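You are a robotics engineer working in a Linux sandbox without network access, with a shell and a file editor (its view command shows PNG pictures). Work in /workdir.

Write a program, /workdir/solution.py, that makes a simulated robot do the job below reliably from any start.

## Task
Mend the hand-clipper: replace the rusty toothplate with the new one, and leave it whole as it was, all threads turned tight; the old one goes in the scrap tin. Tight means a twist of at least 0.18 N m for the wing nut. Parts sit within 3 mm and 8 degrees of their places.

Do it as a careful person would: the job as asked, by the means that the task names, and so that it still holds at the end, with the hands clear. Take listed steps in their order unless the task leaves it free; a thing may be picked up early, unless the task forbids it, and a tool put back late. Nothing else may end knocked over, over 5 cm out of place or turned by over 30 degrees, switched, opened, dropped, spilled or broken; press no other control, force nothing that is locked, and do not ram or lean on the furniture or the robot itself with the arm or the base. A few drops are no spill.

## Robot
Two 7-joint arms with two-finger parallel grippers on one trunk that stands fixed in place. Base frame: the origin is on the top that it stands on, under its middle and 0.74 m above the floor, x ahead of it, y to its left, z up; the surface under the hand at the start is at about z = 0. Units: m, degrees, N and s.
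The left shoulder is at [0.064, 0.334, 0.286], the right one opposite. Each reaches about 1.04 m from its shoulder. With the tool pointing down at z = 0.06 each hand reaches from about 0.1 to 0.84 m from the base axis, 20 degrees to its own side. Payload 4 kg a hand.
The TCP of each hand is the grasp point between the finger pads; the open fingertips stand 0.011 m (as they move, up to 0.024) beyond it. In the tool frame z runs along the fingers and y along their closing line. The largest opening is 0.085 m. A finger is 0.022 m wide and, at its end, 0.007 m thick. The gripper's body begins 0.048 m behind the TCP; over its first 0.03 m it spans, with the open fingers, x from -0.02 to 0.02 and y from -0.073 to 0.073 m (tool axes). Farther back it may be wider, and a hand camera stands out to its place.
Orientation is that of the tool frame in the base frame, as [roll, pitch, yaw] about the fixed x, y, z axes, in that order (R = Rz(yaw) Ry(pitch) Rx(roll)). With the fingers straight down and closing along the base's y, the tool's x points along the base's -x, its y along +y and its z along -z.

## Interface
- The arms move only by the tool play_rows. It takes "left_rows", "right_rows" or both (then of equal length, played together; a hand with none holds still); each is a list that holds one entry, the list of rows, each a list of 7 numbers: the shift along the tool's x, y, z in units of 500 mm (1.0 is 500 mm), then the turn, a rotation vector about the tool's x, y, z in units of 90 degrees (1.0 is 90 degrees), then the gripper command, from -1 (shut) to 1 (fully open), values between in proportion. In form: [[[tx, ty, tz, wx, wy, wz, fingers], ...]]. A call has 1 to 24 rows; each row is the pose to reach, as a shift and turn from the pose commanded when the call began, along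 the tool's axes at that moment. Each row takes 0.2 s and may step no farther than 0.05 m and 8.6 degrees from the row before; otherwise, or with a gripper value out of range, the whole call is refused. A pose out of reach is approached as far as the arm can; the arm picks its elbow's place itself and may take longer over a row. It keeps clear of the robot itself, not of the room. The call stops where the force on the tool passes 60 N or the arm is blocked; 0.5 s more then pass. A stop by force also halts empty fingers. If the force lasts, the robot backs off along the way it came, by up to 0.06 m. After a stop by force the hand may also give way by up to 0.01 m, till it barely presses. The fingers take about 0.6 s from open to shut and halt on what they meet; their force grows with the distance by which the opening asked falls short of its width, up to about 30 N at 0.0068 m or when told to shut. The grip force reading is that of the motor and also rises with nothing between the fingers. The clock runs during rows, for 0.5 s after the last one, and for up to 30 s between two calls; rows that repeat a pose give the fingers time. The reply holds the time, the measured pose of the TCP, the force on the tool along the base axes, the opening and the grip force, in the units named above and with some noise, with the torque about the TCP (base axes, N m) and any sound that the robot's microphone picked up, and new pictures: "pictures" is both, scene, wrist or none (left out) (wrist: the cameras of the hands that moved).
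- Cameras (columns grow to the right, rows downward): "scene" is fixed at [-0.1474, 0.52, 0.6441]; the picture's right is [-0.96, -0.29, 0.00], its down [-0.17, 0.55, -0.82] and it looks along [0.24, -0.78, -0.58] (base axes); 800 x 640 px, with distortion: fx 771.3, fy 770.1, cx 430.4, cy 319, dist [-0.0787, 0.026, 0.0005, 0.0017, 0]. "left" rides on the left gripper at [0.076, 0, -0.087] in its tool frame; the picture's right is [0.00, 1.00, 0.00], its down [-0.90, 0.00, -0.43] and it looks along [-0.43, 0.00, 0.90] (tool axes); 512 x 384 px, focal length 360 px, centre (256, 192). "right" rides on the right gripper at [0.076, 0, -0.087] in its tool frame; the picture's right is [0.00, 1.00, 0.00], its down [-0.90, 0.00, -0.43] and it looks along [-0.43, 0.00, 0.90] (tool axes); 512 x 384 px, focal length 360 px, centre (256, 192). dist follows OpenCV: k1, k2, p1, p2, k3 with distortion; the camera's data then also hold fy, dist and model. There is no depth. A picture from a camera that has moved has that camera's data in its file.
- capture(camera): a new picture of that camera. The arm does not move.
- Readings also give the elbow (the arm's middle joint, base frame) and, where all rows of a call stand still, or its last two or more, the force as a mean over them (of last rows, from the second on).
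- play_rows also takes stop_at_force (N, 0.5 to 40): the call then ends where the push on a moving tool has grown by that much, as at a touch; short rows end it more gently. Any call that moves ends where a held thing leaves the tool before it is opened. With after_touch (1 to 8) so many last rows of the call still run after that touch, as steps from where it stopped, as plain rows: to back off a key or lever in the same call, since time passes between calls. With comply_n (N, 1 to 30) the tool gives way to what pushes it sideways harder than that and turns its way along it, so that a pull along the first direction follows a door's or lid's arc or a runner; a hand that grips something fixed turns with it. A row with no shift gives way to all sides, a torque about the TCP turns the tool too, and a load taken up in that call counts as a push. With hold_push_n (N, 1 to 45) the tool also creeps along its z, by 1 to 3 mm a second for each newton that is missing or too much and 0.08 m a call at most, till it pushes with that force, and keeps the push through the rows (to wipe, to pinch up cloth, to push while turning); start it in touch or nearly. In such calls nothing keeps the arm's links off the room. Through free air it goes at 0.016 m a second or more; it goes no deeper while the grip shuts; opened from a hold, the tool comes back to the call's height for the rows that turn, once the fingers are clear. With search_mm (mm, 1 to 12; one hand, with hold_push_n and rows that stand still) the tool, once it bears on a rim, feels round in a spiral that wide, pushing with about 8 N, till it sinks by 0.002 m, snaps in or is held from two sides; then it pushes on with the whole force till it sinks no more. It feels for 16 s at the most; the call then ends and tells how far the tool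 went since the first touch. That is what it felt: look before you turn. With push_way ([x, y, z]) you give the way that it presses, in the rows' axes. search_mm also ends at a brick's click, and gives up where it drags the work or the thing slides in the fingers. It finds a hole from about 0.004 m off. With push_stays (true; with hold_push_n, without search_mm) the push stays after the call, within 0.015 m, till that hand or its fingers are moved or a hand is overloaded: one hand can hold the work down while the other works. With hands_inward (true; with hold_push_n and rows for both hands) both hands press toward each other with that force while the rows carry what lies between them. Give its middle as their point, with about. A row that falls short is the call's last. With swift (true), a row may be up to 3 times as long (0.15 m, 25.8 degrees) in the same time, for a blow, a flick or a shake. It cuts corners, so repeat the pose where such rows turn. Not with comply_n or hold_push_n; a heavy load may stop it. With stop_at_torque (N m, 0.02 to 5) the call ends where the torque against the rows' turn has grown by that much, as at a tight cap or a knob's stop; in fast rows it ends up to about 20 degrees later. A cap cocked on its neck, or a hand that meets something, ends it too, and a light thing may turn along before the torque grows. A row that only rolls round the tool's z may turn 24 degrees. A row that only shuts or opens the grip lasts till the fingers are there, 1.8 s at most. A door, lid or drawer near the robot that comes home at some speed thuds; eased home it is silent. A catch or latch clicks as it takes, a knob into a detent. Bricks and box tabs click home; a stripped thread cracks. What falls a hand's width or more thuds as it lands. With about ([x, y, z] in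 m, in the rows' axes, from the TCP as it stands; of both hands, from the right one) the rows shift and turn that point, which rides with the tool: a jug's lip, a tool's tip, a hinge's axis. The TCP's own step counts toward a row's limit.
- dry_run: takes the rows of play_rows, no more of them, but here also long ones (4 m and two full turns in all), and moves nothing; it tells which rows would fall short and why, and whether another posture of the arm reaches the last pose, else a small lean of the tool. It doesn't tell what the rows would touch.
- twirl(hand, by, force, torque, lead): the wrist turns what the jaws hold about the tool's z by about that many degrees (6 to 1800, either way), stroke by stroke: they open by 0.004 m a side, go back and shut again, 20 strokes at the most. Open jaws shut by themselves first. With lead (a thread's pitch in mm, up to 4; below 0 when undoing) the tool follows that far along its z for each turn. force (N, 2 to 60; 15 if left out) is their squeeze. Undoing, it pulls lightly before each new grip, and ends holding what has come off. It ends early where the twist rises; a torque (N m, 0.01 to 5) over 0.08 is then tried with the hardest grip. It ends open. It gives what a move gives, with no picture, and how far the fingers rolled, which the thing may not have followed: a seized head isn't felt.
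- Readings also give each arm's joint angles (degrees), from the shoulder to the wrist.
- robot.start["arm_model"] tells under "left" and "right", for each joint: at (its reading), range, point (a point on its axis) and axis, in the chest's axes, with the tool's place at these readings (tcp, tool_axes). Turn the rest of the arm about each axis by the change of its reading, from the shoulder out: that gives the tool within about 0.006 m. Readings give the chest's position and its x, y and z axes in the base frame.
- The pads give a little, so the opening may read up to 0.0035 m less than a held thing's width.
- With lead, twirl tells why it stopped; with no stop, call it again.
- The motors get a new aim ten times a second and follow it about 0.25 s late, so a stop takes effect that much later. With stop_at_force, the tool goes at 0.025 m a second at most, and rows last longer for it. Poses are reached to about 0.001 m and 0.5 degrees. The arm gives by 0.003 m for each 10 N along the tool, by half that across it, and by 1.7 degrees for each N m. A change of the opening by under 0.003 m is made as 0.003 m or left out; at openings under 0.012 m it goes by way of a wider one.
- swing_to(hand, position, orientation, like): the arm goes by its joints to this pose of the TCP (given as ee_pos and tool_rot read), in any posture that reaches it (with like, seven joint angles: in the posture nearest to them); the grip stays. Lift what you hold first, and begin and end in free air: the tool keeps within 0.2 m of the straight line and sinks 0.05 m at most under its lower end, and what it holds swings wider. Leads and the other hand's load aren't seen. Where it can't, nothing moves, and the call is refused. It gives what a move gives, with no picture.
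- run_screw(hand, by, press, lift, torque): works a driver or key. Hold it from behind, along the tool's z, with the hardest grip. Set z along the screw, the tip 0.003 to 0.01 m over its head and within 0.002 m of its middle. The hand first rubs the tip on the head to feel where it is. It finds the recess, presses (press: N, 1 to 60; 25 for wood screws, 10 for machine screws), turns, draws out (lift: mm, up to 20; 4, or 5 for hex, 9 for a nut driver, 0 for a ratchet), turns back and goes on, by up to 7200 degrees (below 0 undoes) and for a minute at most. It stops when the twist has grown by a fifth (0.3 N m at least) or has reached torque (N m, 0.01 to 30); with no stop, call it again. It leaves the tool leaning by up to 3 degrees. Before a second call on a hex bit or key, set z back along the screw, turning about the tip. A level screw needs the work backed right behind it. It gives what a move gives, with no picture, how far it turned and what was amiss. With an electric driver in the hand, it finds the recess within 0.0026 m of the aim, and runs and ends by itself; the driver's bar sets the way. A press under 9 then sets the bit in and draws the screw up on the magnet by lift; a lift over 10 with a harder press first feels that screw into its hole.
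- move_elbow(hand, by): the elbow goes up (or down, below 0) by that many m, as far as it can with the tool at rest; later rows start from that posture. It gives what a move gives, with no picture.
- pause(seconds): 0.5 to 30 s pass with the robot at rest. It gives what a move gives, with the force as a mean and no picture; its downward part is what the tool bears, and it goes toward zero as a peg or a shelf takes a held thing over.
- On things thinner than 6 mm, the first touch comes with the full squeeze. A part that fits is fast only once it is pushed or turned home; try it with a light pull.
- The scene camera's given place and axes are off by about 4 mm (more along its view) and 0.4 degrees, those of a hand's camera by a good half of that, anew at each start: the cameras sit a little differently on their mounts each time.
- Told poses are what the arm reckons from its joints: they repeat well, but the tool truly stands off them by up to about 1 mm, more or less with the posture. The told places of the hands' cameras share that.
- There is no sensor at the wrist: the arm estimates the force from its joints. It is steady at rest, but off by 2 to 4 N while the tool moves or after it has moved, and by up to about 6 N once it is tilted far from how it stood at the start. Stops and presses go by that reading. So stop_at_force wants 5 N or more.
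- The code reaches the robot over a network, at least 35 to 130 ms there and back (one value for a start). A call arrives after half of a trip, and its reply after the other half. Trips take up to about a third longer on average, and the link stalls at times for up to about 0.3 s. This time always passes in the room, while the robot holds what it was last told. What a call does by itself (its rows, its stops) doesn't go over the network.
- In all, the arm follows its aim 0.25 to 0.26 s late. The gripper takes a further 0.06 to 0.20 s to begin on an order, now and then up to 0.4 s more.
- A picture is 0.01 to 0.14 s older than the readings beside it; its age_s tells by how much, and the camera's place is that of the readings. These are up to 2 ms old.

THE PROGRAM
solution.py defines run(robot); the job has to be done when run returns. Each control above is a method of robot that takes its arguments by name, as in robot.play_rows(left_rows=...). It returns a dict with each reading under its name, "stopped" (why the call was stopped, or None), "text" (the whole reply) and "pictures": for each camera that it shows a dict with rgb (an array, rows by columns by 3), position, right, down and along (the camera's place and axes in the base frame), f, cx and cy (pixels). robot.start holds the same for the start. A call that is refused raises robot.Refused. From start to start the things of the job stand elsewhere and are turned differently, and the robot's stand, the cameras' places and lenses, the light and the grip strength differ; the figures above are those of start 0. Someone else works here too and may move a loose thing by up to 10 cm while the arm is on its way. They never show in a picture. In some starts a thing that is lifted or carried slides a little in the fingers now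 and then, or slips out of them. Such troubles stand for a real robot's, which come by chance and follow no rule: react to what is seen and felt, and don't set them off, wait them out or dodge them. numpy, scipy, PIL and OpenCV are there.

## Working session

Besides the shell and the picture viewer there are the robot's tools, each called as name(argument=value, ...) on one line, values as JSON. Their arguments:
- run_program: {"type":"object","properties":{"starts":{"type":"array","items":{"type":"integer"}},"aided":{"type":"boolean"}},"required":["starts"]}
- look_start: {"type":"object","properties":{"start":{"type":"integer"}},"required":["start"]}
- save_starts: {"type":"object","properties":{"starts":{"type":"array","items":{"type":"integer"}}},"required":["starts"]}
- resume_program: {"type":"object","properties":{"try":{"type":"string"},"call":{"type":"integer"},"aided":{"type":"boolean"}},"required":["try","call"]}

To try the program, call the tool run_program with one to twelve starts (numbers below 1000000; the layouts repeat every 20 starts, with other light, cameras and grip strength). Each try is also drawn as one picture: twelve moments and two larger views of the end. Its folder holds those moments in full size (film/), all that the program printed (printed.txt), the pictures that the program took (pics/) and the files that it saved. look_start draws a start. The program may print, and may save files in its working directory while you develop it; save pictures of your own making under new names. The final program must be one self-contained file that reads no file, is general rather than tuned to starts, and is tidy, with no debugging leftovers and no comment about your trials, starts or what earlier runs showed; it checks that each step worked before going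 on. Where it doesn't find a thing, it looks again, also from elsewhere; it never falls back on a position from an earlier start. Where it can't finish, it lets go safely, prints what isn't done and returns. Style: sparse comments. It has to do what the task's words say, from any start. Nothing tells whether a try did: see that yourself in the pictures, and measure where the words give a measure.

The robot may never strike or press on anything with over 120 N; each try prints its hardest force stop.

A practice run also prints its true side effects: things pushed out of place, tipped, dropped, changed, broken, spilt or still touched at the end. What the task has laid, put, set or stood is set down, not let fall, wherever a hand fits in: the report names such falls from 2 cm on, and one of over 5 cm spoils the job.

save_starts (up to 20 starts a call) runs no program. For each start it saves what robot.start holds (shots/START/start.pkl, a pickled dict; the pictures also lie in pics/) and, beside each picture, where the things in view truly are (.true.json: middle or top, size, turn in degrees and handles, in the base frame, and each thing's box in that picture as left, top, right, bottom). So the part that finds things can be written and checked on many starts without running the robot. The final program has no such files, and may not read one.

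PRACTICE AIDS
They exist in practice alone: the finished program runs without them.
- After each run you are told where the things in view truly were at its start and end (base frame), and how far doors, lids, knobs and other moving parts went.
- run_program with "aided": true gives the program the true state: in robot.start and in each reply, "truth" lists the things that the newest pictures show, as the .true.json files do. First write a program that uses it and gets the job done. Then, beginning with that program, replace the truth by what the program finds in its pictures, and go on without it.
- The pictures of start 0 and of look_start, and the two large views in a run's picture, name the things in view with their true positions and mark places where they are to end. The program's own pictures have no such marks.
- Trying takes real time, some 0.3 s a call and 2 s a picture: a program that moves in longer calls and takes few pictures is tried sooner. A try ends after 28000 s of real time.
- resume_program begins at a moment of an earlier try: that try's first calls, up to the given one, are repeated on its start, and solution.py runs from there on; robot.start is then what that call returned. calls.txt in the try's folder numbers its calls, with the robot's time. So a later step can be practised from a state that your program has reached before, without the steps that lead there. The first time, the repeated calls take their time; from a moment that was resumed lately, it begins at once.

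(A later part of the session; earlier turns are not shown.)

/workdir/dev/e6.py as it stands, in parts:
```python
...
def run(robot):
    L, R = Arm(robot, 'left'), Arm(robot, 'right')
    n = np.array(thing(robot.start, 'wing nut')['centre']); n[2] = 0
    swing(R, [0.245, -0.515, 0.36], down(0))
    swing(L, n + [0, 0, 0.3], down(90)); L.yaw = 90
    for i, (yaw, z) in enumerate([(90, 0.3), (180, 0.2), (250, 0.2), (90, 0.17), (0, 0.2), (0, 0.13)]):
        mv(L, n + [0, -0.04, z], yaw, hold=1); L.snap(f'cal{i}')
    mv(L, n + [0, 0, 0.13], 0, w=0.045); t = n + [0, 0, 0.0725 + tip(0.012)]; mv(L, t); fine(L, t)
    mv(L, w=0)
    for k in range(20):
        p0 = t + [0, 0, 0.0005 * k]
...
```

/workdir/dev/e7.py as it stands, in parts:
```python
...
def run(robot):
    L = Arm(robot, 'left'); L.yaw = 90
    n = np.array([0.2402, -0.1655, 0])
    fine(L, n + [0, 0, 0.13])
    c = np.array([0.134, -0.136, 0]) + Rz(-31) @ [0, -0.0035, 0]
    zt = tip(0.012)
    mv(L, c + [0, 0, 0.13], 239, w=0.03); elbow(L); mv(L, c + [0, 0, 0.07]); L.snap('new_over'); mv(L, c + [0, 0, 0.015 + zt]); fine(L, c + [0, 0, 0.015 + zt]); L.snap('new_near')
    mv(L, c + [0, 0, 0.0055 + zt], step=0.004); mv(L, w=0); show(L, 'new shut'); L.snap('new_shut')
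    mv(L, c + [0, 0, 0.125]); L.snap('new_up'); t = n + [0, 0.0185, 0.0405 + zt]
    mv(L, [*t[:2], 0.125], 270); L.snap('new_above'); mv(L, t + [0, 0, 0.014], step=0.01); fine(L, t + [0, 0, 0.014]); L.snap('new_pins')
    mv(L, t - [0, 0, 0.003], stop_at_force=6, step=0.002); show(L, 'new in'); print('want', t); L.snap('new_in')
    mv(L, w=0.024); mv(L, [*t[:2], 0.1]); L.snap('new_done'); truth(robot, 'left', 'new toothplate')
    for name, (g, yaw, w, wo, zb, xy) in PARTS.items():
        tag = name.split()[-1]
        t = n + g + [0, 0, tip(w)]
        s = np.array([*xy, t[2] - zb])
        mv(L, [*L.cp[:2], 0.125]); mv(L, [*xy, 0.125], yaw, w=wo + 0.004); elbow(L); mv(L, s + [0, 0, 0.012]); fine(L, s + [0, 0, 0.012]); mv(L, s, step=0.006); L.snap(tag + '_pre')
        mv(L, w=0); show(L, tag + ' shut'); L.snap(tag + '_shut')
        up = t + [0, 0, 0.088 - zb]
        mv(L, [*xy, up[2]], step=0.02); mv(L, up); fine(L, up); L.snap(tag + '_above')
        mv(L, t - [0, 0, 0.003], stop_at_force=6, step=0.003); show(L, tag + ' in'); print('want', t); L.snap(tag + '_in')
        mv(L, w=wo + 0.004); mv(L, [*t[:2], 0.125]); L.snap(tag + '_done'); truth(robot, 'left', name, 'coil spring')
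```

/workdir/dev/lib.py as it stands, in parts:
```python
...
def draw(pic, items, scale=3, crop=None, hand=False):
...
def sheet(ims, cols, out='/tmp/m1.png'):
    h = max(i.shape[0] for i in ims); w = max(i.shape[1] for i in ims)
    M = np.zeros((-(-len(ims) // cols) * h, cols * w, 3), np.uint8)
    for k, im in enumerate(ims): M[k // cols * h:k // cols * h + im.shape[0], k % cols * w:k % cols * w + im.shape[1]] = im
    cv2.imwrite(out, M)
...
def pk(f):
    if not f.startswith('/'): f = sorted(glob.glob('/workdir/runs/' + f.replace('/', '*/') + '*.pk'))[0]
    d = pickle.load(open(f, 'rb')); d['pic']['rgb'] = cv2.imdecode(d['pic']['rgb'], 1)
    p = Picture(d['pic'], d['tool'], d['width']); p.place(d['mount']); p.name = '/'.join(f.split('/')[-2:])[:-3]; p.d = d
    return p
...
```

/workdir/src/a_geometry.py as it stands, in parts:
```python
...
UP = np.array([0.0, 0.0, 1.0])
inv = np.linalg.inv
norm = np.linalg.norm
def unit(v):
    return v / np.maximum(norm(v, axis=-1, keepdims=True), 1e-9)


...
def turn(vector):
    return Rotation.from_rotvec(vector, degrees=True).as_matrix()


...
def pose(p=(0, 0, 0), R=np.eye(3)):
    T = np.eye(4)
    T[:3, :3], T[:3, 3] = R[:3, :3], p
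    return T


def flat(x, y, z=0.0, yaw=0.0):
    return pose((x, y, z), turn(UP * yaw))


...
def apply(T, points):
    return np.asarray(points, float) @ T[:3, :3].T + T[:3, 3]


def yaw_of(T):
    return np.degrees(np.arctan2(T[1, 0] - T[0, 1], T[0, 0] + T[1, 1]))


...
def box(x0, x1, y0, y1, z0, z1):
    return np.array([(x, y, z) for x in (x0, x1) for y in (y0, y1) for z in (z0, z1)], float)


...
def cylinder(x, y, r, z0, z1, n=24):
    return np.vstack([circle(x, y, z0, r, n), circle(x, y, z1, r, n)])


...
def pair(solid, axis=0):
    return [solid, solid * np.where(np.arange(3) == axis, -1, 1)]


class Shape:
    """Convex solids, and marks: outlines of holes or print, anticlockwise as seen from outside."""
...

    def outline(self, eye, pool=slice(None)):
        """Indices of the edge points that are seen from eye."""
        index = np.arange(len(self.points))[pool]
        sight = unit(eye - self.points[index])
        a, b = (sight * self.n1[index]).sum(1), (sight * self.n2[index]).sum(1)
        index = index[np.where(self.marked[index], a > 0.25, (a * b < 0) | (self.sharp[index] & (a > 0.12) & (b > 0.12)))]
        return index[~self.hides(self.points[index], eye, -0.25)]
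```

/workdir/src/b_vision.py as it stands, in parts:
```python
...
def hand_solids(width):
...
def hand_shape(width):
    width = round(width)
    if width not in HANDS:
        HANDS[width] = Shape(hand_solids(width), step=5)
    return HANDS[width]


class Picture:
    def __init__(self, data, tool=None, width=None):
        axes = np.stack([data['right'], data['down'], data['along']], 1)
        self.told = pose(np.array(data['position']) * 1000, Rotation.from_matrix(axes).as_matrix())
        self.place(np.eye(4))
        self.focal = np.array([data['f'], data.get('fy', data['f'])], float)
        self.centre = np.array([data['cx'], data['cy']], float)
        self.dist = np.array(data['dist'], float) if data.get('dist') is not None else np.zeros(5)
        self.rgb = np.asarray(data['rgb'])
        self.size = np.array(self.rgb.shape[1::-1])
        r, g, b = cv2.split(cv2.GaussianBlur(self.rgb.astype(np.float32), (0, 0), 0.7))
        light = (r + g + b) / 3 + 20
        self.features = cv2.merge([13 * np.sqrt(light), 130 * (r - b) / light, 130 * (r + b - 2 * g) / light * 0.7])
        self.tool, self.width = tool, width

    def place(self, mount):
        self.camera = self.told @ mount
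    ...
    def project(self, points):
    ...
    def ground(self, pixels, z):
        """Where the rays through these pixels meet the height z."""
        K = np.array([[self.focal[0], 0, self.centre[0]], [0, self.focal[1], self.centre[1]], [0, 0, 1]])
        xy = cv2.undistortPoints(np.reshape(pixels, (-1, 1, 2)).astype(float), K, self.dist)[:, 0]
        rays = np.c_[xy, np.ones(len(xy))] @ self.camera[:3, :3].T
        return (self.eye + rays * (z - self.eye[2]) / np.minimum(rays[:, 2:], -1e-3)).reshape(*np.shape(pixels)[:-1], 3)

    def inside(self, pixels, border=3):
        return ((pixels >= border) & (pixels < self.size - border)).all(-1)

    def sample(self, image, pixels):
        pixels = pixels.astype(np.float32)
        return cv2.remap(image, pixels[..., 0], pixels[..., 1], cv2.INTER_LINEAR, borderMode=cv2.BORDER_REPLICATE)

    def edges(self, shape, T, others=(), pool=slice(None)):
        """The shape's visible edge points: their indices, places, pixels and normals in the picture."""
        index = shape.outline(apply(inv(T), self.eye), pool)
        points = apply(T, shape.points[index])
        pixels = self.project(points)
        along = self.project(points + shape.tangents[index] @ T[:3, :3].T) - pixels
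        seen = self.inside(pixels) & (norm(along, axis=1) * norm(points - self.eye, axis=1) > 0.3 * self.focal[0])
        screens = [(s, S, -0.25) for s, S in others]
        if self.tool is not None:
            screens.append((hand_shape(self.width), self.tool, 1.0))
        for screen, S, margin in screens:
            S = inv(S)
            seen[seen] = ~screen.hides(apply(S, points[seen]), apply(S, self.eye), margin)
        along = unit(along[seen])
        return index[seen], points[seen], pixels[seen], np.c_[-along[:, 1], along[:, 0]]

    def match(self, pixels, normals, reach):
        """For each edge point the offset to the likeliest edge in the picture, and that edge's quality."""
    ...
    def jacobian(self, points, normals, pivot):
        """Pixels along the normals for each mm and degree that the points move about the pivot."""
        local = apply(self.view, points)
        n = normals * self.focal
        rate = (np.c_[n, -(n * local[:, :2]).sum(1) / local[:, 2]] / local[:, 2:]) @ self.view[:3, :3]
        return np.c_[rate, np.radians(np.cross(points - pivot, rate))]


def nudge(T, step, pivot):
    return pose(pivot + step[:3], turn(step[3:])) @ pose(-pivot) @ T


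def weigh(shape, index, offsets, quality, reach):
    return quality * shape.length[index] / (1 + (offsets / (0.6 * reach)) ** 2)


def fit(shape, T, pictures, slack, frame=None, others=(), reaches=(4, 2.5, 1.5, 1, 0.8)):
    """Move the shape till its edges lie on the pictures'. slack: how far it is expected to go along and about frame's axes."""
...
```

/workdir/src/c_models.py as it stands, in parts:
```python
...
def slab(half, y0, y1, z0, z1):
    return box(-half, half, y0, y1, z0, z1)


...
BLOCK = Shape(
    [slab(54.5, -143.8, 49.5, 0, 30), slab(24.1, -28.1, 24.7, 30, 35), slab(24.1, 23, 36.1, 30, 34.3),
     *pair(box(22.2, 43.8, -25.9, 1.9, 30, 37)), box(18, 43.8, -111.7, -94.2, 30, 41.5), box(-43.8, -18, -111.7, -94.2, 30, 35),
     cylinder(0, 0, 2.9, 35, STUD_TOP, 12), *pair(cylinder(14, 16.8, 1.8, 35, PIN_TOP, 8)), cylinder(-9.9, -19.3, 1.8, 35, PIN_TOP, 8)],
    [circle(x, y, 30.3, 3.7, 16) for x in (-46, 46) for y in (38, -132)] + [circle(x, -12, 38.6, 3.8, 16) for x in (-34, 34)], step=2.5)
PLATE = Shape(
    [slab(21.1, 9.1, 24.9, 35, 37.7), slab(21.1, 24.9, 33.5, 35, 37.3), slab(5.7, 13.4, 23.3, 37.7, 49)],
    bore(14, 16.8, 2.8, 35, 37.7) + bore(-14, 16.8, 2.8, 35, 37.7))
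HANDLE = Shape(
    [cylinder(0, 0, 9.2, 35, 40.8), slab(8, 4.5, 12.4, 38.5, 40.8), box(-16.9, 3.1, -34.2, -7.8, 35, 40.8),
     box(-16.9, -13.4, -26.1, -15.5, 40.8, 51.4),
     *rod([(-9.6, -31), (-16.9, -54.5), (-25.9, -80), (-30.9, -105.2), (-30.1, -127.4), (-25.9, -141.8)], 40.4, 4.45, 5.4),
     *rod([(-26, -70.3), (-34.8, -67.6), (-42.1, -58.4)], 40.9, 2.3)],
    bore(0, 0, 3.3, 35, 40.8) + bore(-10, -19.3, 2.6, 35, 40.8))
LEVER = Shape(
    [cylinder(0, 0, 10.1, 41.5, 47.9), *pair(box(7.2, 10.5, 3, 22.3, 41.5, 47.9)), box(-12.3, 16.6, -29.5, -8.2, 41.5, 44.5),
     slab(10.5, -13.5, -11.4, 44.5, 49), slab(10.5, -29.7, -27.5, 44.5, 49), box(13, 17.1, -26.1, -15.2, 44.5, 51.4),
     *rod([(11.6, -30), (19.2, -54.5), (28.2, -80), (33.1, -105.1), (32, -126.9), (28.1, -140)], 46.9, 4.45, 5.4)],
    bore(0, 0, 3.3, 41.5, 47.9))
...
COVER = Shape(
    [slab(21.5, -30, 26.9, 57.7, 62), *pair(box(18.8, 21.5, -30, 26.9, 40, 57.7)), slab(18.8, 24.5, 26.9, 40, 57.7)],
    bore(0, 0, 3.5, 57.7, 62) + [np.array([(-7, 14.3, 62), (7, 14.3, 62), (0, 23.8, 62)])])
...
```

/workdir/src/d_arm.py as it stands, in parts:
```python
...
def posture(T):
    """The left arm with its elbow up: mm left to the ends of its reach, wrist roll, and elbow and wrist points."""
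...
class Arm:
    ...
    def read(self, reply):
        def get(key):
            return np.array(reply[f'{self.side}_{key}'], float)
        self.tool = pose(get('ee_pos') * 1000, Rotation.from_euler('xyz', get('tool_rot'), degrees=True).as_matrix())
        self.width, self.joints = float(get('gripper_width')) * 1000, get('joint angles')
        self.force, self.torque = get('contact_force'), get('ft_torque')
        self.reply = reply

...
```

View /tmp/m1.png

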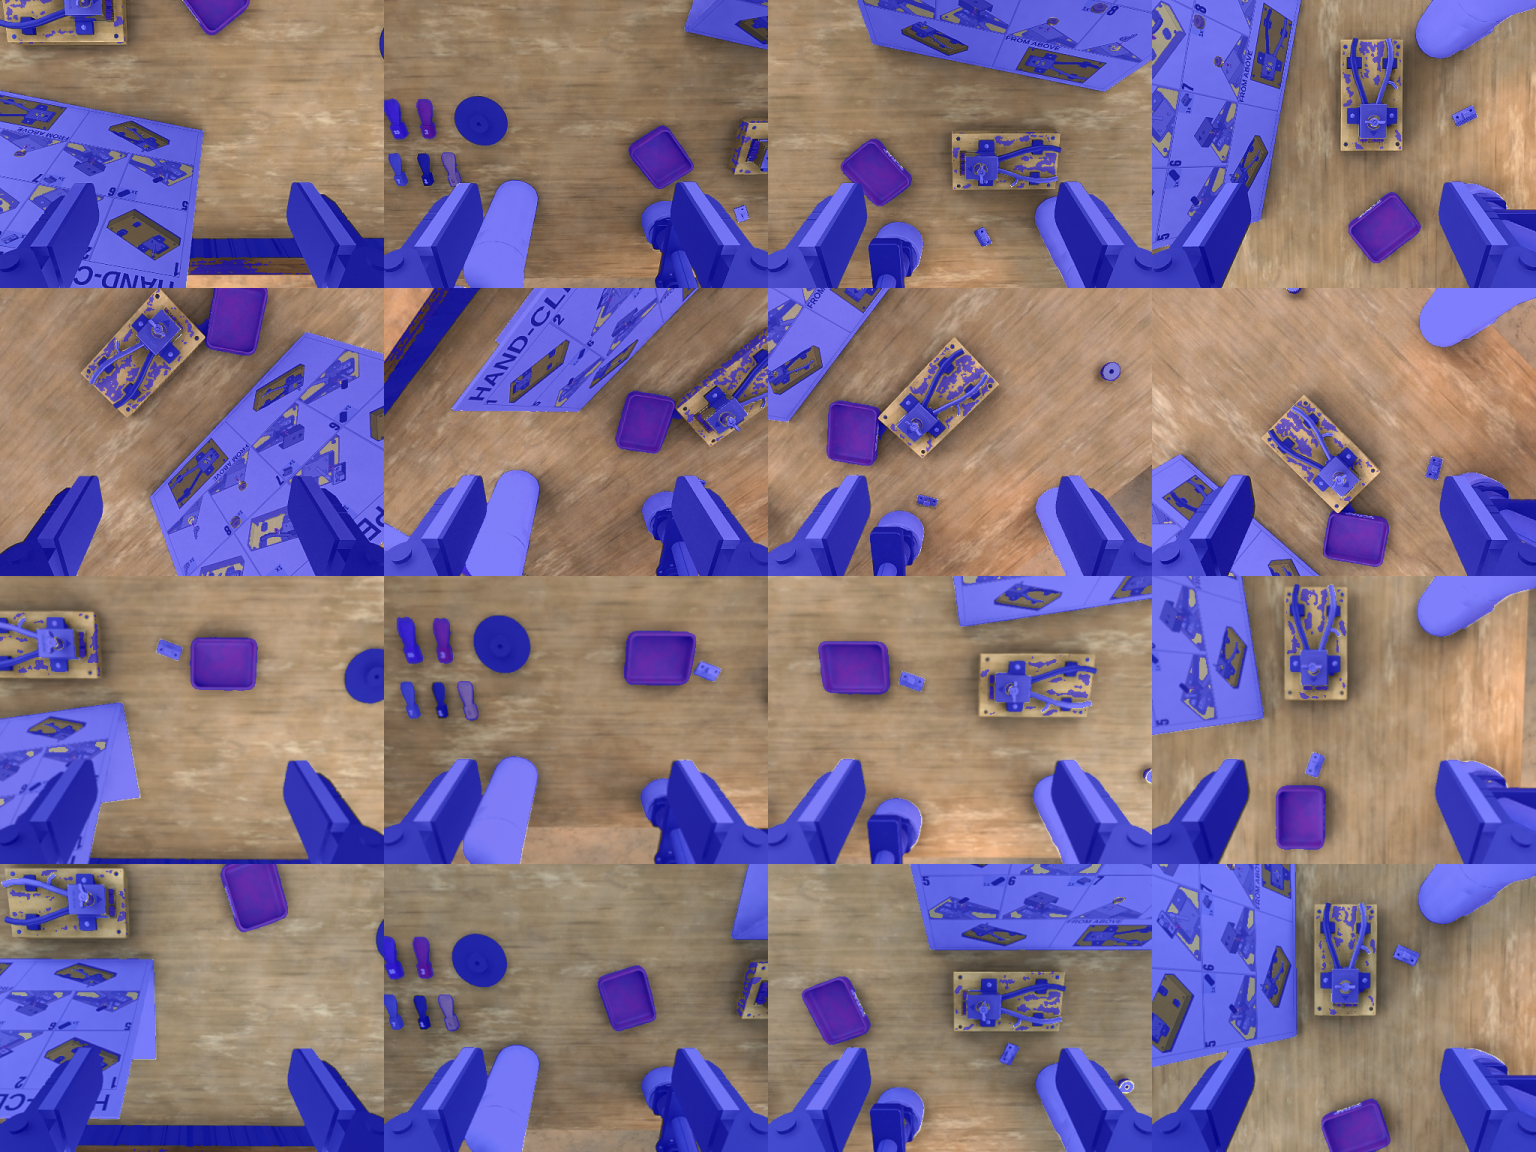

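```bash
cd /workdir; python - <<'E'
import re
s=open('src/b_vision.py').read()
s=s.replace("""        self.tool, self.width = tool, width

    def place""","""        r, g, b = np.log([r + 8, g + 8, b + 8])
        self.tint = cv2.GaussianBlur(cv2.merge([r - b, r + b - 2 * g, (r + g + b) / 3]), (0, 0), 0.8)
        self.tool, self.width, self.cached = tool, width, None

    def place""")
s=s.replace("""    def edges(self, shape""","""    def cover(self, solids, T, grow):
        \"\"\"The pixels that these solids take up.\"\"\"
        mask = np.zeros(self.rgb.shape[:2], np.uint8)
        for solid in solids:
            points = apply(T, solid)
            if apply(self.view, points)[:, 2].min() > 5:
                cv2.fillConvexPoly(mask, cv2.convexHull(self.project(points).round().astype(np.int32)), 1)
        return cv2.dilate(mask, np.ones((2 * grow + 1,) * 2, np.uint8)) > 0

    def ridges(self):
        \"\"\"For twelve directions, how well an edge near each pixel faces that way.\"\"\"
        if self.cached is None:
            gx, gy = (cv2.Sobel(self.features, cv2.CV_32F, *d, scale=1 / 8) for d in ((1, 0), (0, 1)))
            a, b, energy = (cv2.GaussianBlur(v.sum(2), (0, 0), 0.7) for v in (gx * gx - gy * gy, 2 * gx * gy, gx * gx + gy * gy))
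            facing = [np.maximum((a * np.cos(t) + b * np.sin(t)) / (energy + 30), 0) ** 3 for t in np.arange(12) * np.pi / 6]
            self.cached = np.array([cv2.dilate(f.astype(np.float32), np.ones((3, 3), np.uint8)) for f in facing])
            self.cached -= 0.6 * self.cached.mean(0)
            self.cached[:, [0, -1]] = self.cached[:, :, [0, -1]] = 0
        return self.cached

    def edges(self, shape""")
s+='''

def sweep(shape, rest, picture, mask, keep, yaws=360):
    """The likeliest poses of a shape that lies as in rest, with its middle on a pixel of the mask."""
    middle, guesses = apply(rest, shape.middle), []
    rest = flat(-middle[0], -middle[1]) @ rest
    pixels = np.argwhere(mask[::2, ::2])[:, ::-1] * 2
    if not len(pixels):
        return []
    spots = picture.ground(pixels, middle[2]) * (1, 1, 0)
    tiles = pixels // 72 @ (1, 100)
    for tile in np.unique(tiles):
        near, best = spots[tiles == tile], []
        centre = near.mean(0)
        distance = norm(picture.eye - centre)
        for yaw in np.arange(0, yaws, np.clip(0.7 * distance / shape.radius, 3, 15)):
            _, points, _, normals = picture.edges(shape, flat(*centre, yaw) @ rest, clip=False)
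            if len(points) > 12 and distance < 900:
                some = np.linspace(0, len(points) - 1, 80).astype(int)
                way = np.round(np.arctan2(normals[some, 1], normals[some, 0]) * 12 / np.pi).astype(int) % 12
                u = np.clip(picture.project(points[some] - centre + near[:, None]).round(), 0, picture.size - 1).astype(int)
                scores = picture.ridges()[way, u[..., 1], u[..., 0]].mean(1)
                best.append((scores.max(), flat(*near[scores.argmax()], yaw) @ rest))
        guesses += sorted(best, key=lambda g: -g[0])[:3]
    return sorted(guesses, key=lambda g: -g[0])[:keep]


def calibrate(shape, T, pictures, others):
    """The camera's true place on its mount, and with it that of a shape that stands on the table."""
    mount = np.eye(4)
    stiffness, moved = np.diag(np.array([3, 3, 3, 0.5, 0.5, 0.5, 20, 20, 5]) ** -2.0), np.zeros(9)
    for reach in (8, 6, 4, 4, 3, 2, 2, 1.5, 1, 1, 0.8, 0.8):
        H, g = stiffness.copy(), -stiffness @ moved
        for picture in pictures:
            picture.place(mount)
            index, points, pixels, normals = picture.edges(shape, T, [(other, T) for other in others])
            if len(index):
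                offsets, quality = picture.match(pixels, normals, reach)
                J = np.c_[-picture.jacobian(points, normals, picture.eye) @ np.kron(np.eye(2), picture.camera[:3, :3]),
                          picture.jacobian(points, normals, T[:3, 3])[:, [0, 1, 5]]]
                weights = weigh(shape, index, offsets, quality, reach) / 20
                H += J.T @ (J * weights[:, None])
                g += J.T @ (weights * offsets)
        step = np.linalg.solve(H, g)
        mount, moved = mount @ pose(step[:3], turn(step[3:6])), moved + step
        T = nudge(T, np.array([*step[6:8], 0, 0, 0, step[8]]), T[:3, 3])
    for picture in pictures:
        picture.place(mount)
    return mount, T
'''
s=s.replace("def edges(self, shape, T, others=(), pool=slice(None)):","def edges(self, shape, T, others=(), clip=True):")
s=s.replace("index = shape.outline(apply(inv(T), self.eye), pool)","index = shape.outline(apply(inv(T), self.eye))")
s=s.replace("""        seen = self.inside(pixels) & (norm(along, axis=1) * norm(points - self.eye, axis=1) > 0.3 * self.focal[0])
        screens = [(s, S, -0.25) for s, S in others]
        if self.tool is not None:
            screens.append""","""        seen = norm(along, axis=1) * norm(points - self.eye, axis=1) > 0.3 * self.focal[0]
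        screens = [(s, S, -0.25) for s, S in others]
        if clip:
            seen &= self.inside(pixels)
            screens.append""")
open('src/b_vision.py','w').write(s)
s=open('src/a_geometry.py').read()
s=s.replace("def outline(self, eye, pool=slice(None)):","def outline(self, eye):")
s=s.replace("""        index = np.arange(len(self.points))[pool]
        sight = unit(eye - self.points[index])
        a, b = (sight * self.n1[index]).sum(1), (sight * self.n2[index]).sum(1)
        index = index[np.where(self.marked[index], a > 0.25, (a * b < 0) | (self.sharp[index] & (a > 0.12) & (b > 0.12)))]
""","""        sight = unit(eye - self.points)
        a, b = (sight * self.n1).sum(1), (sight * self.n2).sum(1)
        index = np.flatnonzero(np.where(self.marked, a > 0.25, (a * b < 0) | (self.sharp & (a > 0.12) & (b > 0.12))))
""")
open('src/a_geometry.py','w').write(s)
s=open('src/c_models.py').read()
s+='''CLIPPER = Shape(BLOCK.solids[:6] + COVER.solids[:1] + HANDLE.solids[4:9] + LEVER.solids[7:], step=6)
TIN = Shape([slab(53, -41, 41, 0, 4), *pair(box(50, 55, -42.5, 42.5, 0, 24)), *pair(slab(55, 38, 42.5, 0, 24), 1)], step=4)
'''
open('src/c_models.py','w').write(s)
E
cat >> dev/lib.py <<'E'
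def run_pics(r): return [pk(f) for f in sorted(glob.glob(f'/workdir/runs/{r}/*.pk'))]
def truth(P):
    out = {}
    for p in P:
        t = p.d['truth']
        for x in (t['things'] if isinstance(t, dict) else t or []): out[x['name']] = x
    return out
E
cat > /tmp/a.py <<'E'
exec(open('/workdir/dev/lib.py').read())
for r in ['011_start0']+[f'012_start{s}' for s in (2,9,10,12,17,19,34)]:
    P=run_pics(r); tr=truth(P)
    C=np.vstack([p.tint[::4,::4].reshape(-1,3) for p in P]); m=np.median(C[C[:,0]>np.percentile(C[:,0],[10,85]).mean()],0)
    print(r,m,np.array(tr['wing nut']['centre'])*1000,tr['wing nut']['yaw'],np.array(tr['new toothplate']['centre'])*1000,tr['new toothplate']['yaw'])
    for shape,rest in((CLIPPER,np.eye(4)),(PLATE,flat(0,0,-35))):
      t=time.time(); out=[]
      for k,p in enumerate(P):
        c=p.tint-m
        w=(c[...,0]>-0.2)&(c[...,0]<0.3)&(np.abs(c[...,1])<0.11)&(c[...,2]>-0.9)
        n,lab,st,_=cv2.connectedComponentsWithStats((~w).astype(np.uint8))
        if shape is PLATE: mask=(~w)&((st[:,4]>80)&(st[:,4]<1500))[lab]
        else: mask=cv2.blur((c[...,0]>0.12).astype(np.float32),(41,41))>0.2; mask&=~p.cover(hand_solids(p.width),p.tool,2)
        for s,T in sweep(shape,rest,p,mask,3):
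            T,sc=fit(shape,T,[p],[8,8,0,0,0,8])
            out.append((round(sc,2),round(float(s),2),k,apply(T,shape.middle if shape is PLATE else (0,0,0))[:2].round(0).tolist(),round(yaw_of(T))))
      out.sort(reverse=True); print('  ',round(time.time()-t,1),str(out[:7]).replace('np.float64',''))
E
python /tmp/a.py
```

```text
011_start0 [ 0.4  -0.06  4.91] [ 190. -165.   79.] 0.0 [  13. -177.    7.] 26.0
   24.7 [((0.26), 0.15, 1, [676.0, 51.0], -1), ((0.25), 0.14, 3, [195.0, -188.0], -180), ((0.23), 0.14, 3, [177.0, 19.0], 38), ((0.21), 0.17, 0, [643.0, 45.0], 174), ((0.2), 0.17, 0, [623.0, 134.0], 0), ((0.2), 0.15, 1, [657.0, 140.0], 180), ((0.19), 0.16, 2, [167.0, 46.0], -58)]
   1.1 [((0.74), 0.4, 5, [14.0, -181.0], 27), ((0.7), 0.42, 2, [19.0, -176.0], 27), ((0.7), 0.41, 2, [19.0, -176.0], 27), ((0.7), 0.39, 4, [17.0, -178.0], 27), ((0.7), 0.38, 4, [17.0, -178.0], 27), ((0.68), 0.4, 2, [18.0, -176.0], -153), ((0.67), 0.39, 3, [17.0, -177.0], 26)]
012_start2 [ 0.41 -0.03  4.77] [140. -65.  79.] 0.0 [ 60. 218.   7.] 164.0
   23.2 [((0.29), 0.2, 5, [159.0, -239.0], 179), ((0.29), 0.18, 5, [159.0, -239.0], 179), ((0.28), 0.18, 5, [159.0, -239.0], 178), ((0.26), 0.14, 1, [659.0, 56.0], 0), ((0.26), 0.13, 2, [144.0, -63.0], 179), ((0.25), 0.15, 4, [159.0, -233.0], 179), ((0.22), 0.14, 4, [207.0, 140.0], 97)]
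   0.5 [((0.61), 0.22, 4, [66.0, 218.0], -22), ((0.6), 0.32, 2, [66.0, 219.0], 164), ((0.57), 0.27, 4, [67.0, 217.0], 160), ((0.44), 0.31, 2, [66.0, 219.0], -17), ((0.34), 0.22, 5, [160.0, -195.0], -95), ((0.33), 0.2, 5, [151.0, -204.0], -1), ((0.33), 0.19, 4, [150.0, -191.0], 88)]
012_start9 [0.41 0.01 4.94] [251. -53.  79.] 45.0 [ 72. -59.   7.] 75.0
   28.7 [((0.3), 0.12, 5, [222.0, 78.0], 170), ((0.23), 0.14, 3, [219.0, 59.0], -11), ((0.21), 0.14, 3, [220.0, 61.0], -14), ((0.2), 0.15, 2, [261.0, -6.0], 140), ((0.2), 0.14, 3, [203.0, -34.0], 170), ((0.2), 0.13, 4, [218.0, 56.0], -14), ((0.2), 0.11, 0, [256.0, 55.0], -11)]
   0.9 [((0.69), 0.37, 5, [71.0, -58.0], 75), ((0.64), 0.28, 3, [73.0, -61.0], 76), ((0.6), 0.29, 4, [461.0, 13.0], 138), ((0.6), 0.28, 4, [73.0, -62.0], 76), ((0.59), 0.31, 5, [71.0, -58.0], -105), ((0.44), 0.26, 3, [278.0, -156.0], -59), ((0.42), 0.32, 1, [546.0, 326.0], -45)]
012_start10 [ 0.31 -0.    4.87] [140. -15.  79.] 0.0 [ 49. 158.   7.] -25.0
   19.3 [((0.22), 0.16, 0, [684.0, -12.0], 3), ((0.22), 0.15, 4, [192.0, 141.0], -127), ((0.22), 0.13, 5, [140.0, -88.0], 0), ((0.21), 0.15, 0, [684.0, -8.0], -1), ((0.21), 0.14, 4, [116.0, 196.0], 53), ((0.21), 0.14, 2, [194.0, 146.0], -38), ((0.2), 0.16, 3, [195.0, 145.0], -37)]
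   0.7 [((0.66), 0.32, 3, [49.0, 158.0], -25), ((0.66), 0.3, 3, [49.0, 158.0], -24), ((0.63), 0.3, 2, [50.0, 156.0], -24), ((0.63), 0.26, 2, [50.0, 156.0], -23), ((0.47), 0.29, 3, [49.0, 158.0], 156), ((0.46), 0.26, 2, [50.0, 155.0], 153), ((0.36), 0.23, 5, [92.0, -101.0], 75)]
012_start12 [ 0.38 -0.05  4.95] [ 290. -215.   79.] 0.0 [294. -41.   7.] 70.0
   21.0 [((0.23), 0.14, 3, [290.0, -218.0], 180), ((0.21), 0.14, 0, [290.0, -219.0], 180), ((0.21), 0.13, 0, [290.0, -219.0], -180), ((0.19), 0.15, 3, [333.0, 54.0], 90), ((0.19), 0.14, 2, [334.0, 60.0], 91), ((0.17), 0.13, 2, [334.0, 56.0], 90), ((0.16), 0.14, 3, [331.0, 55.0], 87)]
   1.0 [((0.64), 0.38, 4, [296.0, -42.0], 70), ((0.62), 0.4, 5, [296.0, -43.0], 70), ((0.62), 0.33, 3, [296.0, -42.0], 70), ((0.62), 0.32, 5, [296.0, -43.0], 70), ((0.61), 0.36, 0, [295.0, -43.0], 70), ((0.59), 0.33, 2, [294.0, -42.0], 70), ((0.52), 0.37, 0, [295.0, -43.0], -110)]
012_start17 [ 0.29 -0.07  4.9 ] [ 240. -165.   79.] 0.0 [ 127. -225.    7.] 157.0
   21.6 [((0.25), 0.18, 0, [242.0, -186.0], -180), ((0.25), 0.16, 0, [242.0, -186.0], 180), ((0.24), 0.13, 0, [242.0, -186.0], -179), ((0.23), 0.13, 1, [706.0, 151.0], -180), ((0.23), 0.12, 1, [706.0, 152.0], -180), ((0.21), 0.14, 3, [224.0, 89.0], 19), ((0.19), 0.15, 2, [218.0, 113.0], -160)]
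   0.7 [((0.74), 0.39, 5, [126.0, -225.0], 157), ((0.68), 0.34, 4, [127.0, -227.0], 158), ((0.68), 0.32, 4, [127.0, -227.0], 158), ((0.58), 0.37, 5, [126.0, -225.0], -23), ((0.58), 0.33, 5, [126.0, -225.0], -23), ((0.57), 0.29, 4, [127.0, -227.0], -23), ((0.39), 0.32, 1, [283.0, 545.0], 10)]
012_start19 [ 0.37 -0.06  4.86] [ 140. -115.   79.] 0.0 [129. -15.   7.] 58.0
   19.4 [((0.24), 0.17, 0, [568.0, -148.0], 164), ((0.23), 0.15, 5, [140.0, -196.0], 0), ((0.23), 0.13, 3, [127.0, 147.0], -145), ((0.21), 0.14, 5, [140.0, -196.0], -1), ((0.19), 0.17, 0, [595.0, -41.0], -6), ((0.19), 0.17, 0, [585.0, -79.0], 162), ((0.19), 0.13, 3, [99.0, 226.0], 34)]
   0.8 [((0.73), 0.43, 2, [133.0, -17.0], 58), ((0.73), 0.39, 5, [128.0, -19.0], 58), ((0.68), 0.36, 3, [132.0, -17.0], 59), ((0.68), 0.34, 4, [132.0, -18.0], 58), ((0.68), 0.22, 4, [132.0, -18.0], 59), ((0.6), 0.4, 2, [132.0, -17.0], -122), ((0.58), 0.33, 5, [128.0, -19.0], -122)]
012_start34 [ 0.38 -0.05  4.94] [ 290. -165.   79.] 0.0 [ 175. -148.    7.] 138.0
   18.4 [((0.31), 0.19, 0, [287.0, -168.0], -180), ((0.3), 0.2, 4, [294.0, -161.0], 179), ((0.29), 0.19, 0, [287.0, -169.0], 179), ((0.29), 0.17, 3, [294.0, -166.0], -178), ((0.28), 0.21, 0, [286.0, -138.0], -177), ((0.28), 0.19, 4, [294.0, -141.0], -178), ((0.25), 0.2, 4, [295.0, -139.0], 177)]
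   1.0 [((0.72), 0.22, 0, [172.0, -148.0], 137), ((0.7), 0.38, 5, [176.0, -151.0], 138), ((0.69), 0.41, 3, [180.0, -145.0], 137), ((0.69), 0.37, 3, [180.0, -145.0], 137), ((0.67), 0.4, 2, [180.0, -143.0], 137), ((0.67), 0.32, 2, [180.0, -143.0], 138), ((0.66), 0.34, 4, [180.0, -146.0], 137)]
```

```bash
cd /workdir; cat > /tmp/a.py <<'E'
exec(open('/workdir/dev/lib.py').read())
P=run_pics('011_start0'); p=P[5]
T,sc=fit(CLIPPER,flat(190,-165),[p],[8,8,0,0,0,8]); print(sc,T[:3,3], CLIPPER.middle, CLIPPER.radius, len(CLIPPER.points))
_,X,u,n=p.edges(CLIPPER,T); way=np.round(np.arctan2(n[:,1],n[:,0])*12/np.pi).astype(int)%12
u=u.round().astype(int); print(len(u),p.ridges()[way,u[:,1],u[:,0]].mean())
C=np.vstack([p.tint[::4,::4].reshape(-1,3) for p in P]); m=np.median(C[C[:,0]>np.percentile(C[:,0],[10,85]).mean()],0)
mask=cv2.blur(((p.tint-m)[...,0]>0.12).astype(np.float32),(41,41))>0.2
sheet([draw(p,[(CLIPPER,T)],1.5),cv2.cvtColor(cv2.resize((np.clip(p.ridges().max(0),0,1)*200+mask*50).astype(np.uint8),None,fx=1.5,fy=1.5),cv2.COLOR_GRAY2BGR)],2)
E
python /tmp/a.py
```

```text
0.8039619707815878 [ 191.71 -167.8    -0.  ] [  0.   -47.15  31.  ] 115.2062172801451 950
283 0.48664957
```

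View /tmp/m1.png

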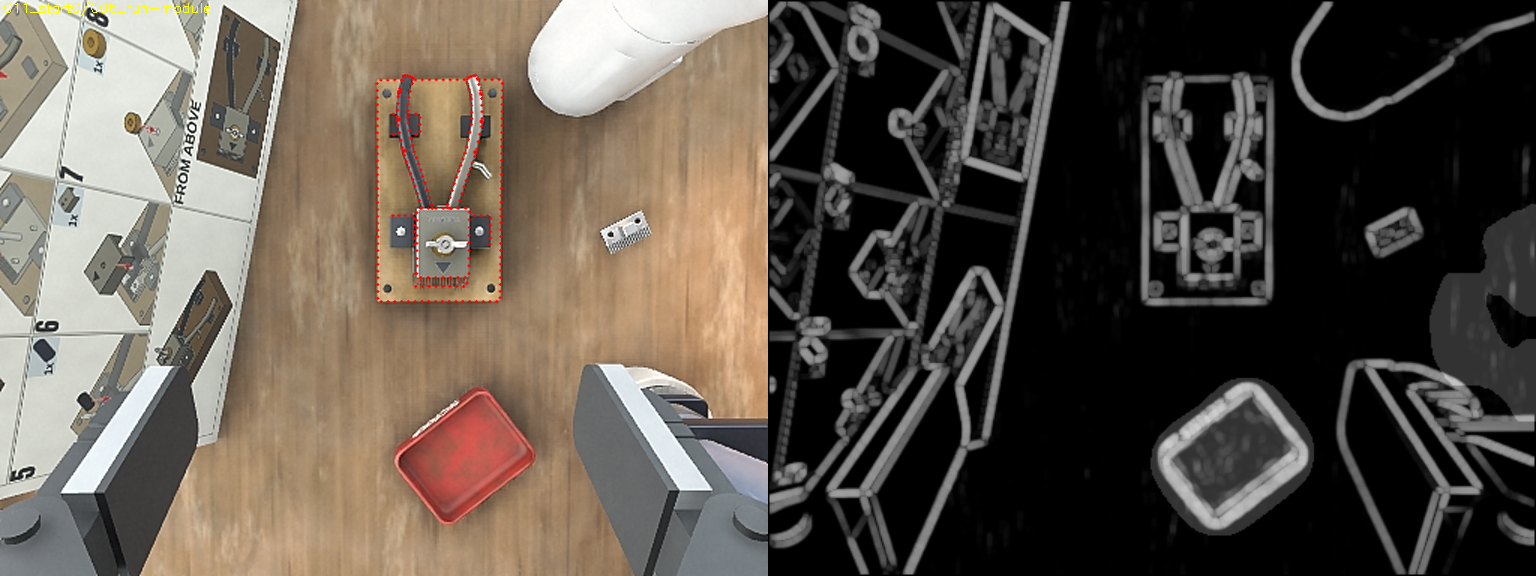

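```bash
cd /workdir; cat > src/e_bench.py <<'E'


ROBOT = [cylinder(0, 0, 22, 0, 900), cylinder(0, 0, 52, 0, 90), box(-110, 77, -32, 32, 90, 112),
         cylinder(60, 330, 58, 0, 900), cylinder(60, -330, 62, 0, 900)]
BODY = Shape([cylinder(0, 0, 46, z - 30, z, 16) for z in range(-68, -310, -40)] + [box(40, 97, -49, 49, -117, -70)], step=8).points
OUTLINES = {}


def hand_points(opening):
    return np.vstack([hand_shape(opening).points, BODY])


def strain(T):
    """Zero where the left arm holds this pose with ease, and the more the nearer it is to its limits or to the trunk."""
    room, roll, elbow, wrist = posture(T)
    forearm = elbow + np.linspace(0, 1, 12)[:, None] * (wrist - elbow)
    return max(25 - room, 0) + max(abs(roll) - 165, 0) + max(105 - norm(forearm[:, :2], axis=1).min(), 0)


class Bench:
    """A map of the table: how high whatever stands on it may reach."""
    CELL, CORNER, SIZE, TALL = 3.0, np.array([-160.0, -560.0]), (300, 380), 300.0

    def __init__(self, pictures):
        tints = np.vstack([p.tint[::4, ::4].reshape(-1, 3) for p in pictures])
        self.wood = np.median(tints[tints[:, 0] > np.percentile(tints[:, 0], [10, 85]).mean()], 0)
        self.heights = np.full(self.SIZE, self.TALL, np.float32)
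        self.centres = np.dstack([*np.indices(self.SIZE) * self.CELL + self.CORNER[:, None, None], np.zeros(self.SIZE)])
        for picture in pictures:
            self.carve(picture)

    def wooden(self, picture):
        warm, purple, light = np.moveaxis(picture.tint - self.wood, 2, 0)
        return (warm > -0.2) & (warm < 0.3) & (np.abs(purple) < 0.11) & (light > -0.9)

    def red(self, picture):
        warm, purple, _ = np.moveaxis(picture.tint - self.wood, 2, 0)
        return (warm > 0.1) & (purple > 0.4)

    def carve(self, picture, known=()):
        """Wherever the camera sees the bare top or a known thing, the way there is free."""
        bare = cv2.morphologyEx(self.wooden(picture).astype(np.uint8), cv2.MORPH_OPEN, np.ones((5, 5), np.uint8))
        _, labels, stats, _ = cv2.connectedComponentsWithStats(bare)
        free = (bare > 0) & (stats[:, cv2.CC_STAT_AREA] > 0.06 * bare.size)[labels]
        for shape, T in known:
            free |= picture.cover(shape.solids, T, 5)
        free &= ~picture.cover(hand_solids(picture.width), picture.tool, 2)
        free = cv2.copyMakeBorder(cv2.medianBlur(free.astype(np.uint8), 5)[1:-1, 1:-1], 1, 1, 1, 1, cv2.BORDER_CONSTANT)
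        for z in np.arange(0, min(self.TALL, picture.eye[2] - 60), 10):
            seen = picture.sample(free, picture.project(self.centres + UP * z)) > 0
            self.heights[seen] = np.minimum(self.heights[seen], z)

    def cells(self, points):
        return np.clip(((points[..., :2] - self.CORNER) / self.CELL).round().astype(int), 0, np.array(self.SIZE) - 1)

    def at(self, relief, points):
        i = self.cells(points)
        return relief[i[..., 0], i[..., 1]]

    def relief(self, things, margin):
        relief = self.heights.copy()
        for solid in sorted(ROBOT + [apply(T, s) for shape, T in things for s in shape.solids], key=lambda s: s[:, 2].max()):
            patch = np.zeros_like(relief)
            cv2.fillConvexPoly(patch, cv2.convexHull(self.cells(solid)[:, ::-1].astype(np.int32)), float(solid[:, 2].max()))
            np.maximum(relief, patch, out=relief)
        return cv2.dilate(relief, cv2.getStructuringElement(cv2.MORPH_ELLIPSE, (2 * round(margin / self.CELL) + 1,) * 2))

    def clearance(self, relief, points):
        return (points[..., 2] - self.at(relief, points)).min()

    def odd(self, picture, z, grow=0):
        """Pixels that show something low other than the bare top."""
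        mask = cv2.dilate((~self.wooden(picture)).astype(np.uint8), np.ones((2 * grow + 1,) * 2, np.uint8)) > 0
        spots = picture.ground(np.moveaxis(np.indices(mask.shape)[::-1], 0, 2), z)
        low = self.at(cv2.dilate(cv2.erode(self.heights, np.ones((5, 5), np.uint8)), np.ones((9, 9), np.uint8)), spots) < z + 110
        return mask & low & ~picture.cover(hand_solids(picture.width), picture.tool, 3)
E
cat > /tmp/a.py <<'E'
exec(open('/workdir/dev/lib.py').read())
ims=[]
for r in ['011_start0']+[f'012_start{s}' for s in (2,9,10,12,17,19,34)]:
    P=run_pics(r); tr=truth(P); t=time.time(); B=Bench(P); t=time.time()-t
    print(r,round(t,1),np.array(tr['wing nut']['centre'])*1000,tr['wing nut']['yaw'],np.array(tr['scrap tin']['top'])*1000,tr['scrap tin']['yaw'])
    found=[]
    for shape in (CLIPPER,TIN):
      t=time.time(); out=[]
      for k,p in list(enumerate(P))[::-1]:
        mask=B.odd(p,31,8) if shape is CLIPPER else cv2.erode(B.red(p).astype(np.uint8),np.ones((21,21),np.uint8))>0
        for s,T in sweep(shape,np.eye(4),p,mask,2,360 if shape is CLIPPER else 180):
            T,sc=fit(shape,T,[p],[8,8,0,0,0,8])
            out.append((round(float(sc),2),round(float(s),2),k,T[:2,3].round(0).tolist(),round(yaw_of(T))))
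        if out and max(out)[0]>0.6: break
      out.sort(reverse=True); print('  ',round(time.time()-t,1),out[:4]); found.append((shape,flat(*out[0][3],0,out[0][4])))
    h0=B.heights.copy()
    for p in P: B.carve(p,found)
    h=B.relief(found,0)
    im=cv2.applyColorMap(np.clip(h*0.85,0,255).astype(np.uint8),cv2.COLORMAP_TURBO); im[h==0]=255
    ims.append(np.ascontiguousarray(im[::-1,::-1]))
sheet(ims,4)
E
python /tmp/a.py
```

```text
Traceback (most recent call last):
  File "/tmp/a.py", line 5, in <module>
    print(r,round(t,1),np.array(tr['wing nut']['centre'])*1000,tr['wing nut']['yaw'],np.array(tr['scrap tin']['top'])*1000,tr['scrap tin']['yaw'])
                                                                                              ~~~~~~~~~~~~~~~^^^^^^^
KeyError: 'top'
```

View /tmp/m1.png

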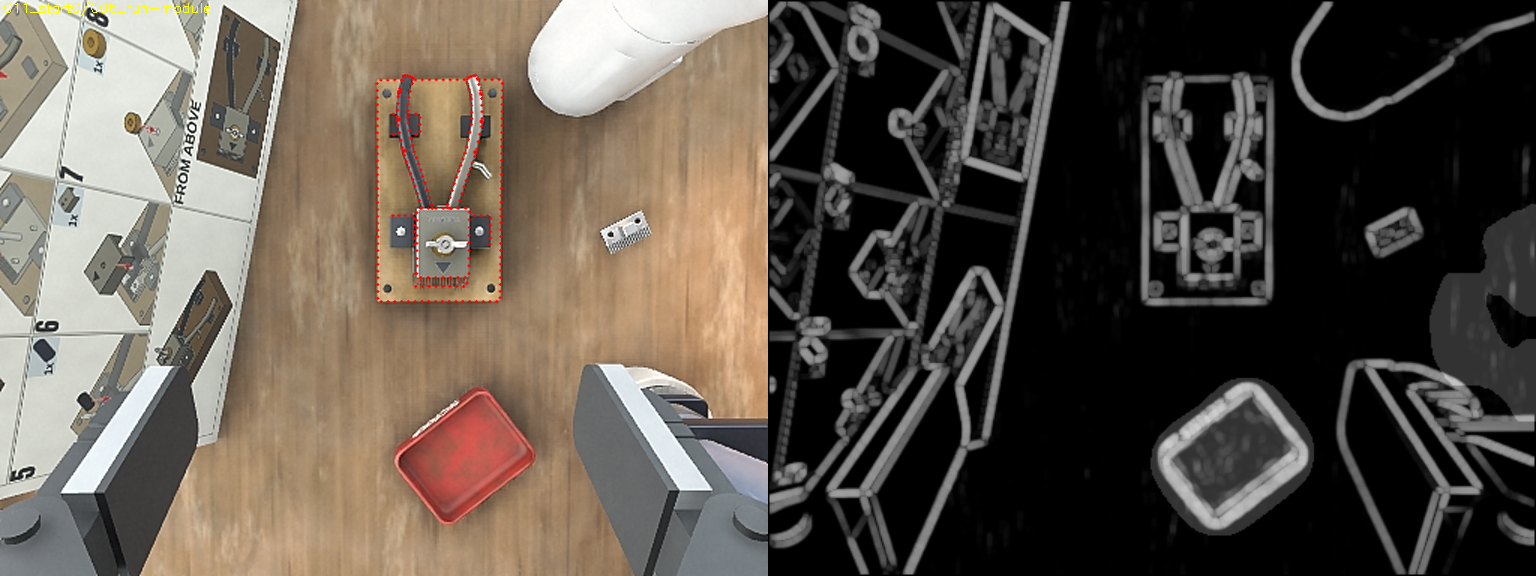

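```bash
cd /workdir; sed -i "s/np.array(tr\['scrap tin'\]\['top'\])\*1000/np.array(tr['scrap tin'].get('top') or tr['scrap tin']['centre'])*1000/" /tmp/a.py; python /tmp/a.py
```

```text
011_start0 1.1 [ 190. -165.   79.] 0.0 [165.  30.  12.] 38.0
   7.1 [(0.8, 0.48, 5, [192.0, -168.0], 0), (0.8, 0.41, 5, [192.0, -168.0], 0)]
   0.6 [(0.57, 0.44, 5, [163.0, 26.0], 39), (0.49, 0.46, 3, [168.0, 31.0], 38), (0.48, 0.42, 5, [165.0, 26.0], 41), (0.45, 0.47, 2, [169.0, 33.0], 38)]
012_start2 0.7 [140. -65.  79.] 0.0 [189. 138.   4.] -82.0
   10.7 [(0.67, 0.4, 5, [143.0, -69.0], 0), (0.67, 0.35, 5, [143.0, -69.0], 0)]
   0.7 [(0.51, 0.47, 2, [193.0, 140.0], 97), (0.49, 0.43, 2, [192.0, 141.0], 95), (0.49, 0.25, 5, [190.0, 136.0], 98), (0.46, 0.27, 0, [189.0, 135.0], 102)]
012_start9 0.8 [251. -53.  79.] 45.0 [221.  72.  12.] -10.0
   7.2 [(0.79, 0.48, 5, [250.0, -53.0], 45), (0.78, 0.44, 5, [250.0, -53.0], 45)]
   0.8 [(0.6, 0.35, 0, [225.0, 75.0], 170), (0.55, 0.46, 3, [221.0, 67.0], 170), (0.54, 0.47, 3, [221.0, 69.0], 172), (0.54, 0.35, 0, [223.0, 74.0], 167)]
012_start10 0.8 [140. -15.  79.] 0.0 [198. 152.   4.] -37.0
   7.3 [(0.68, 0.43, 5, [139.0, -15.0], 0), (0.68, 0.42, 5, [139.0, -15.0], 0)]
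   0.7 [(0.51, 0.44, 2, [198.0, 152.0], 143), (0.51, 0.43, 3, [198.0, 155.0], 143), (0.5, 0.42, 3, [198.0, 156.0], 142), (0.49, 0.27, 0, [195.0, 151.0], 143)]
012_start12 0.7 [ 290. -215.   79.] 0.0 [320.  55.  12.] -90.0
   7.5 [(0.64, 0.38, 5, [292.0, -216.0], 0), (0.64, 0.31, 5, [292.0, -216.0], 0)]
   1.0 [(0.52, 0.49, 3, [321.0, 57.0], 90), (0.51, 0.49, 0, [319.0, 52.0], 91), (0.51, 0.45, 3, [321.0, 57.0], 91), (0.5, 0.45, 0, [319.0, 52.0], 88)]
012_start17 0.8 [ 240. -165.   79.] 0.0 [220. 104.   4.] 20.0
   8.3 [(0.75, 0.43, 5, [239.0, -164.0], 0), (0.75, 0.43, 5, [239.0, -164.0], 0)]
   0.9 [(0.51, 0.4, 0, [223.0, 106.0], 21), (0.49, 0.43, 3, [220.0, 102.0], 18), (0.49, 0.37, 0, [222.0, 105.0], 18), (0.47, 0.44, 3, [223.0, 103.0], 20)]
012_start19 0.7 [ 140. -115.   79.] 0.0 [129. 155.   4.] -56.0
   8.0 [(0.72, 0.43, 5, [140.0, -119.0], 0), (0.72, 0.37, 5, [140.0, -119.0], 0)]
   0.4 [(0.53, 0.34, 4, [129.0, 152.0], 125), (0.49, 0.46, 2, [132.0, 153.0], 123), (0.48, 0.37, 4, [131.0, 154.0], 122), (0.47, 0.45, 2, [131.0, 152.0], 122)]
012_start34 0.8 [ 290. -165.   79.] 0.0 [296. -40.  12.] -89.0
   7.5 [(0.73, 0.48, 5, [291.0, -168.0], 0), (0.73, 0.39, 5, [291.0, -168.0], 0)]
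   0.4 [(0.65, 0.51, 3, [300.0, -39.0], 91), (0.57, 0.49, 4, [300.0, -39.0], 91), (0.54, 0.46, 5, [297.0, -44.0], 91), (0.52, 0.48, 3, [301.0, -39.0], 92)]
```

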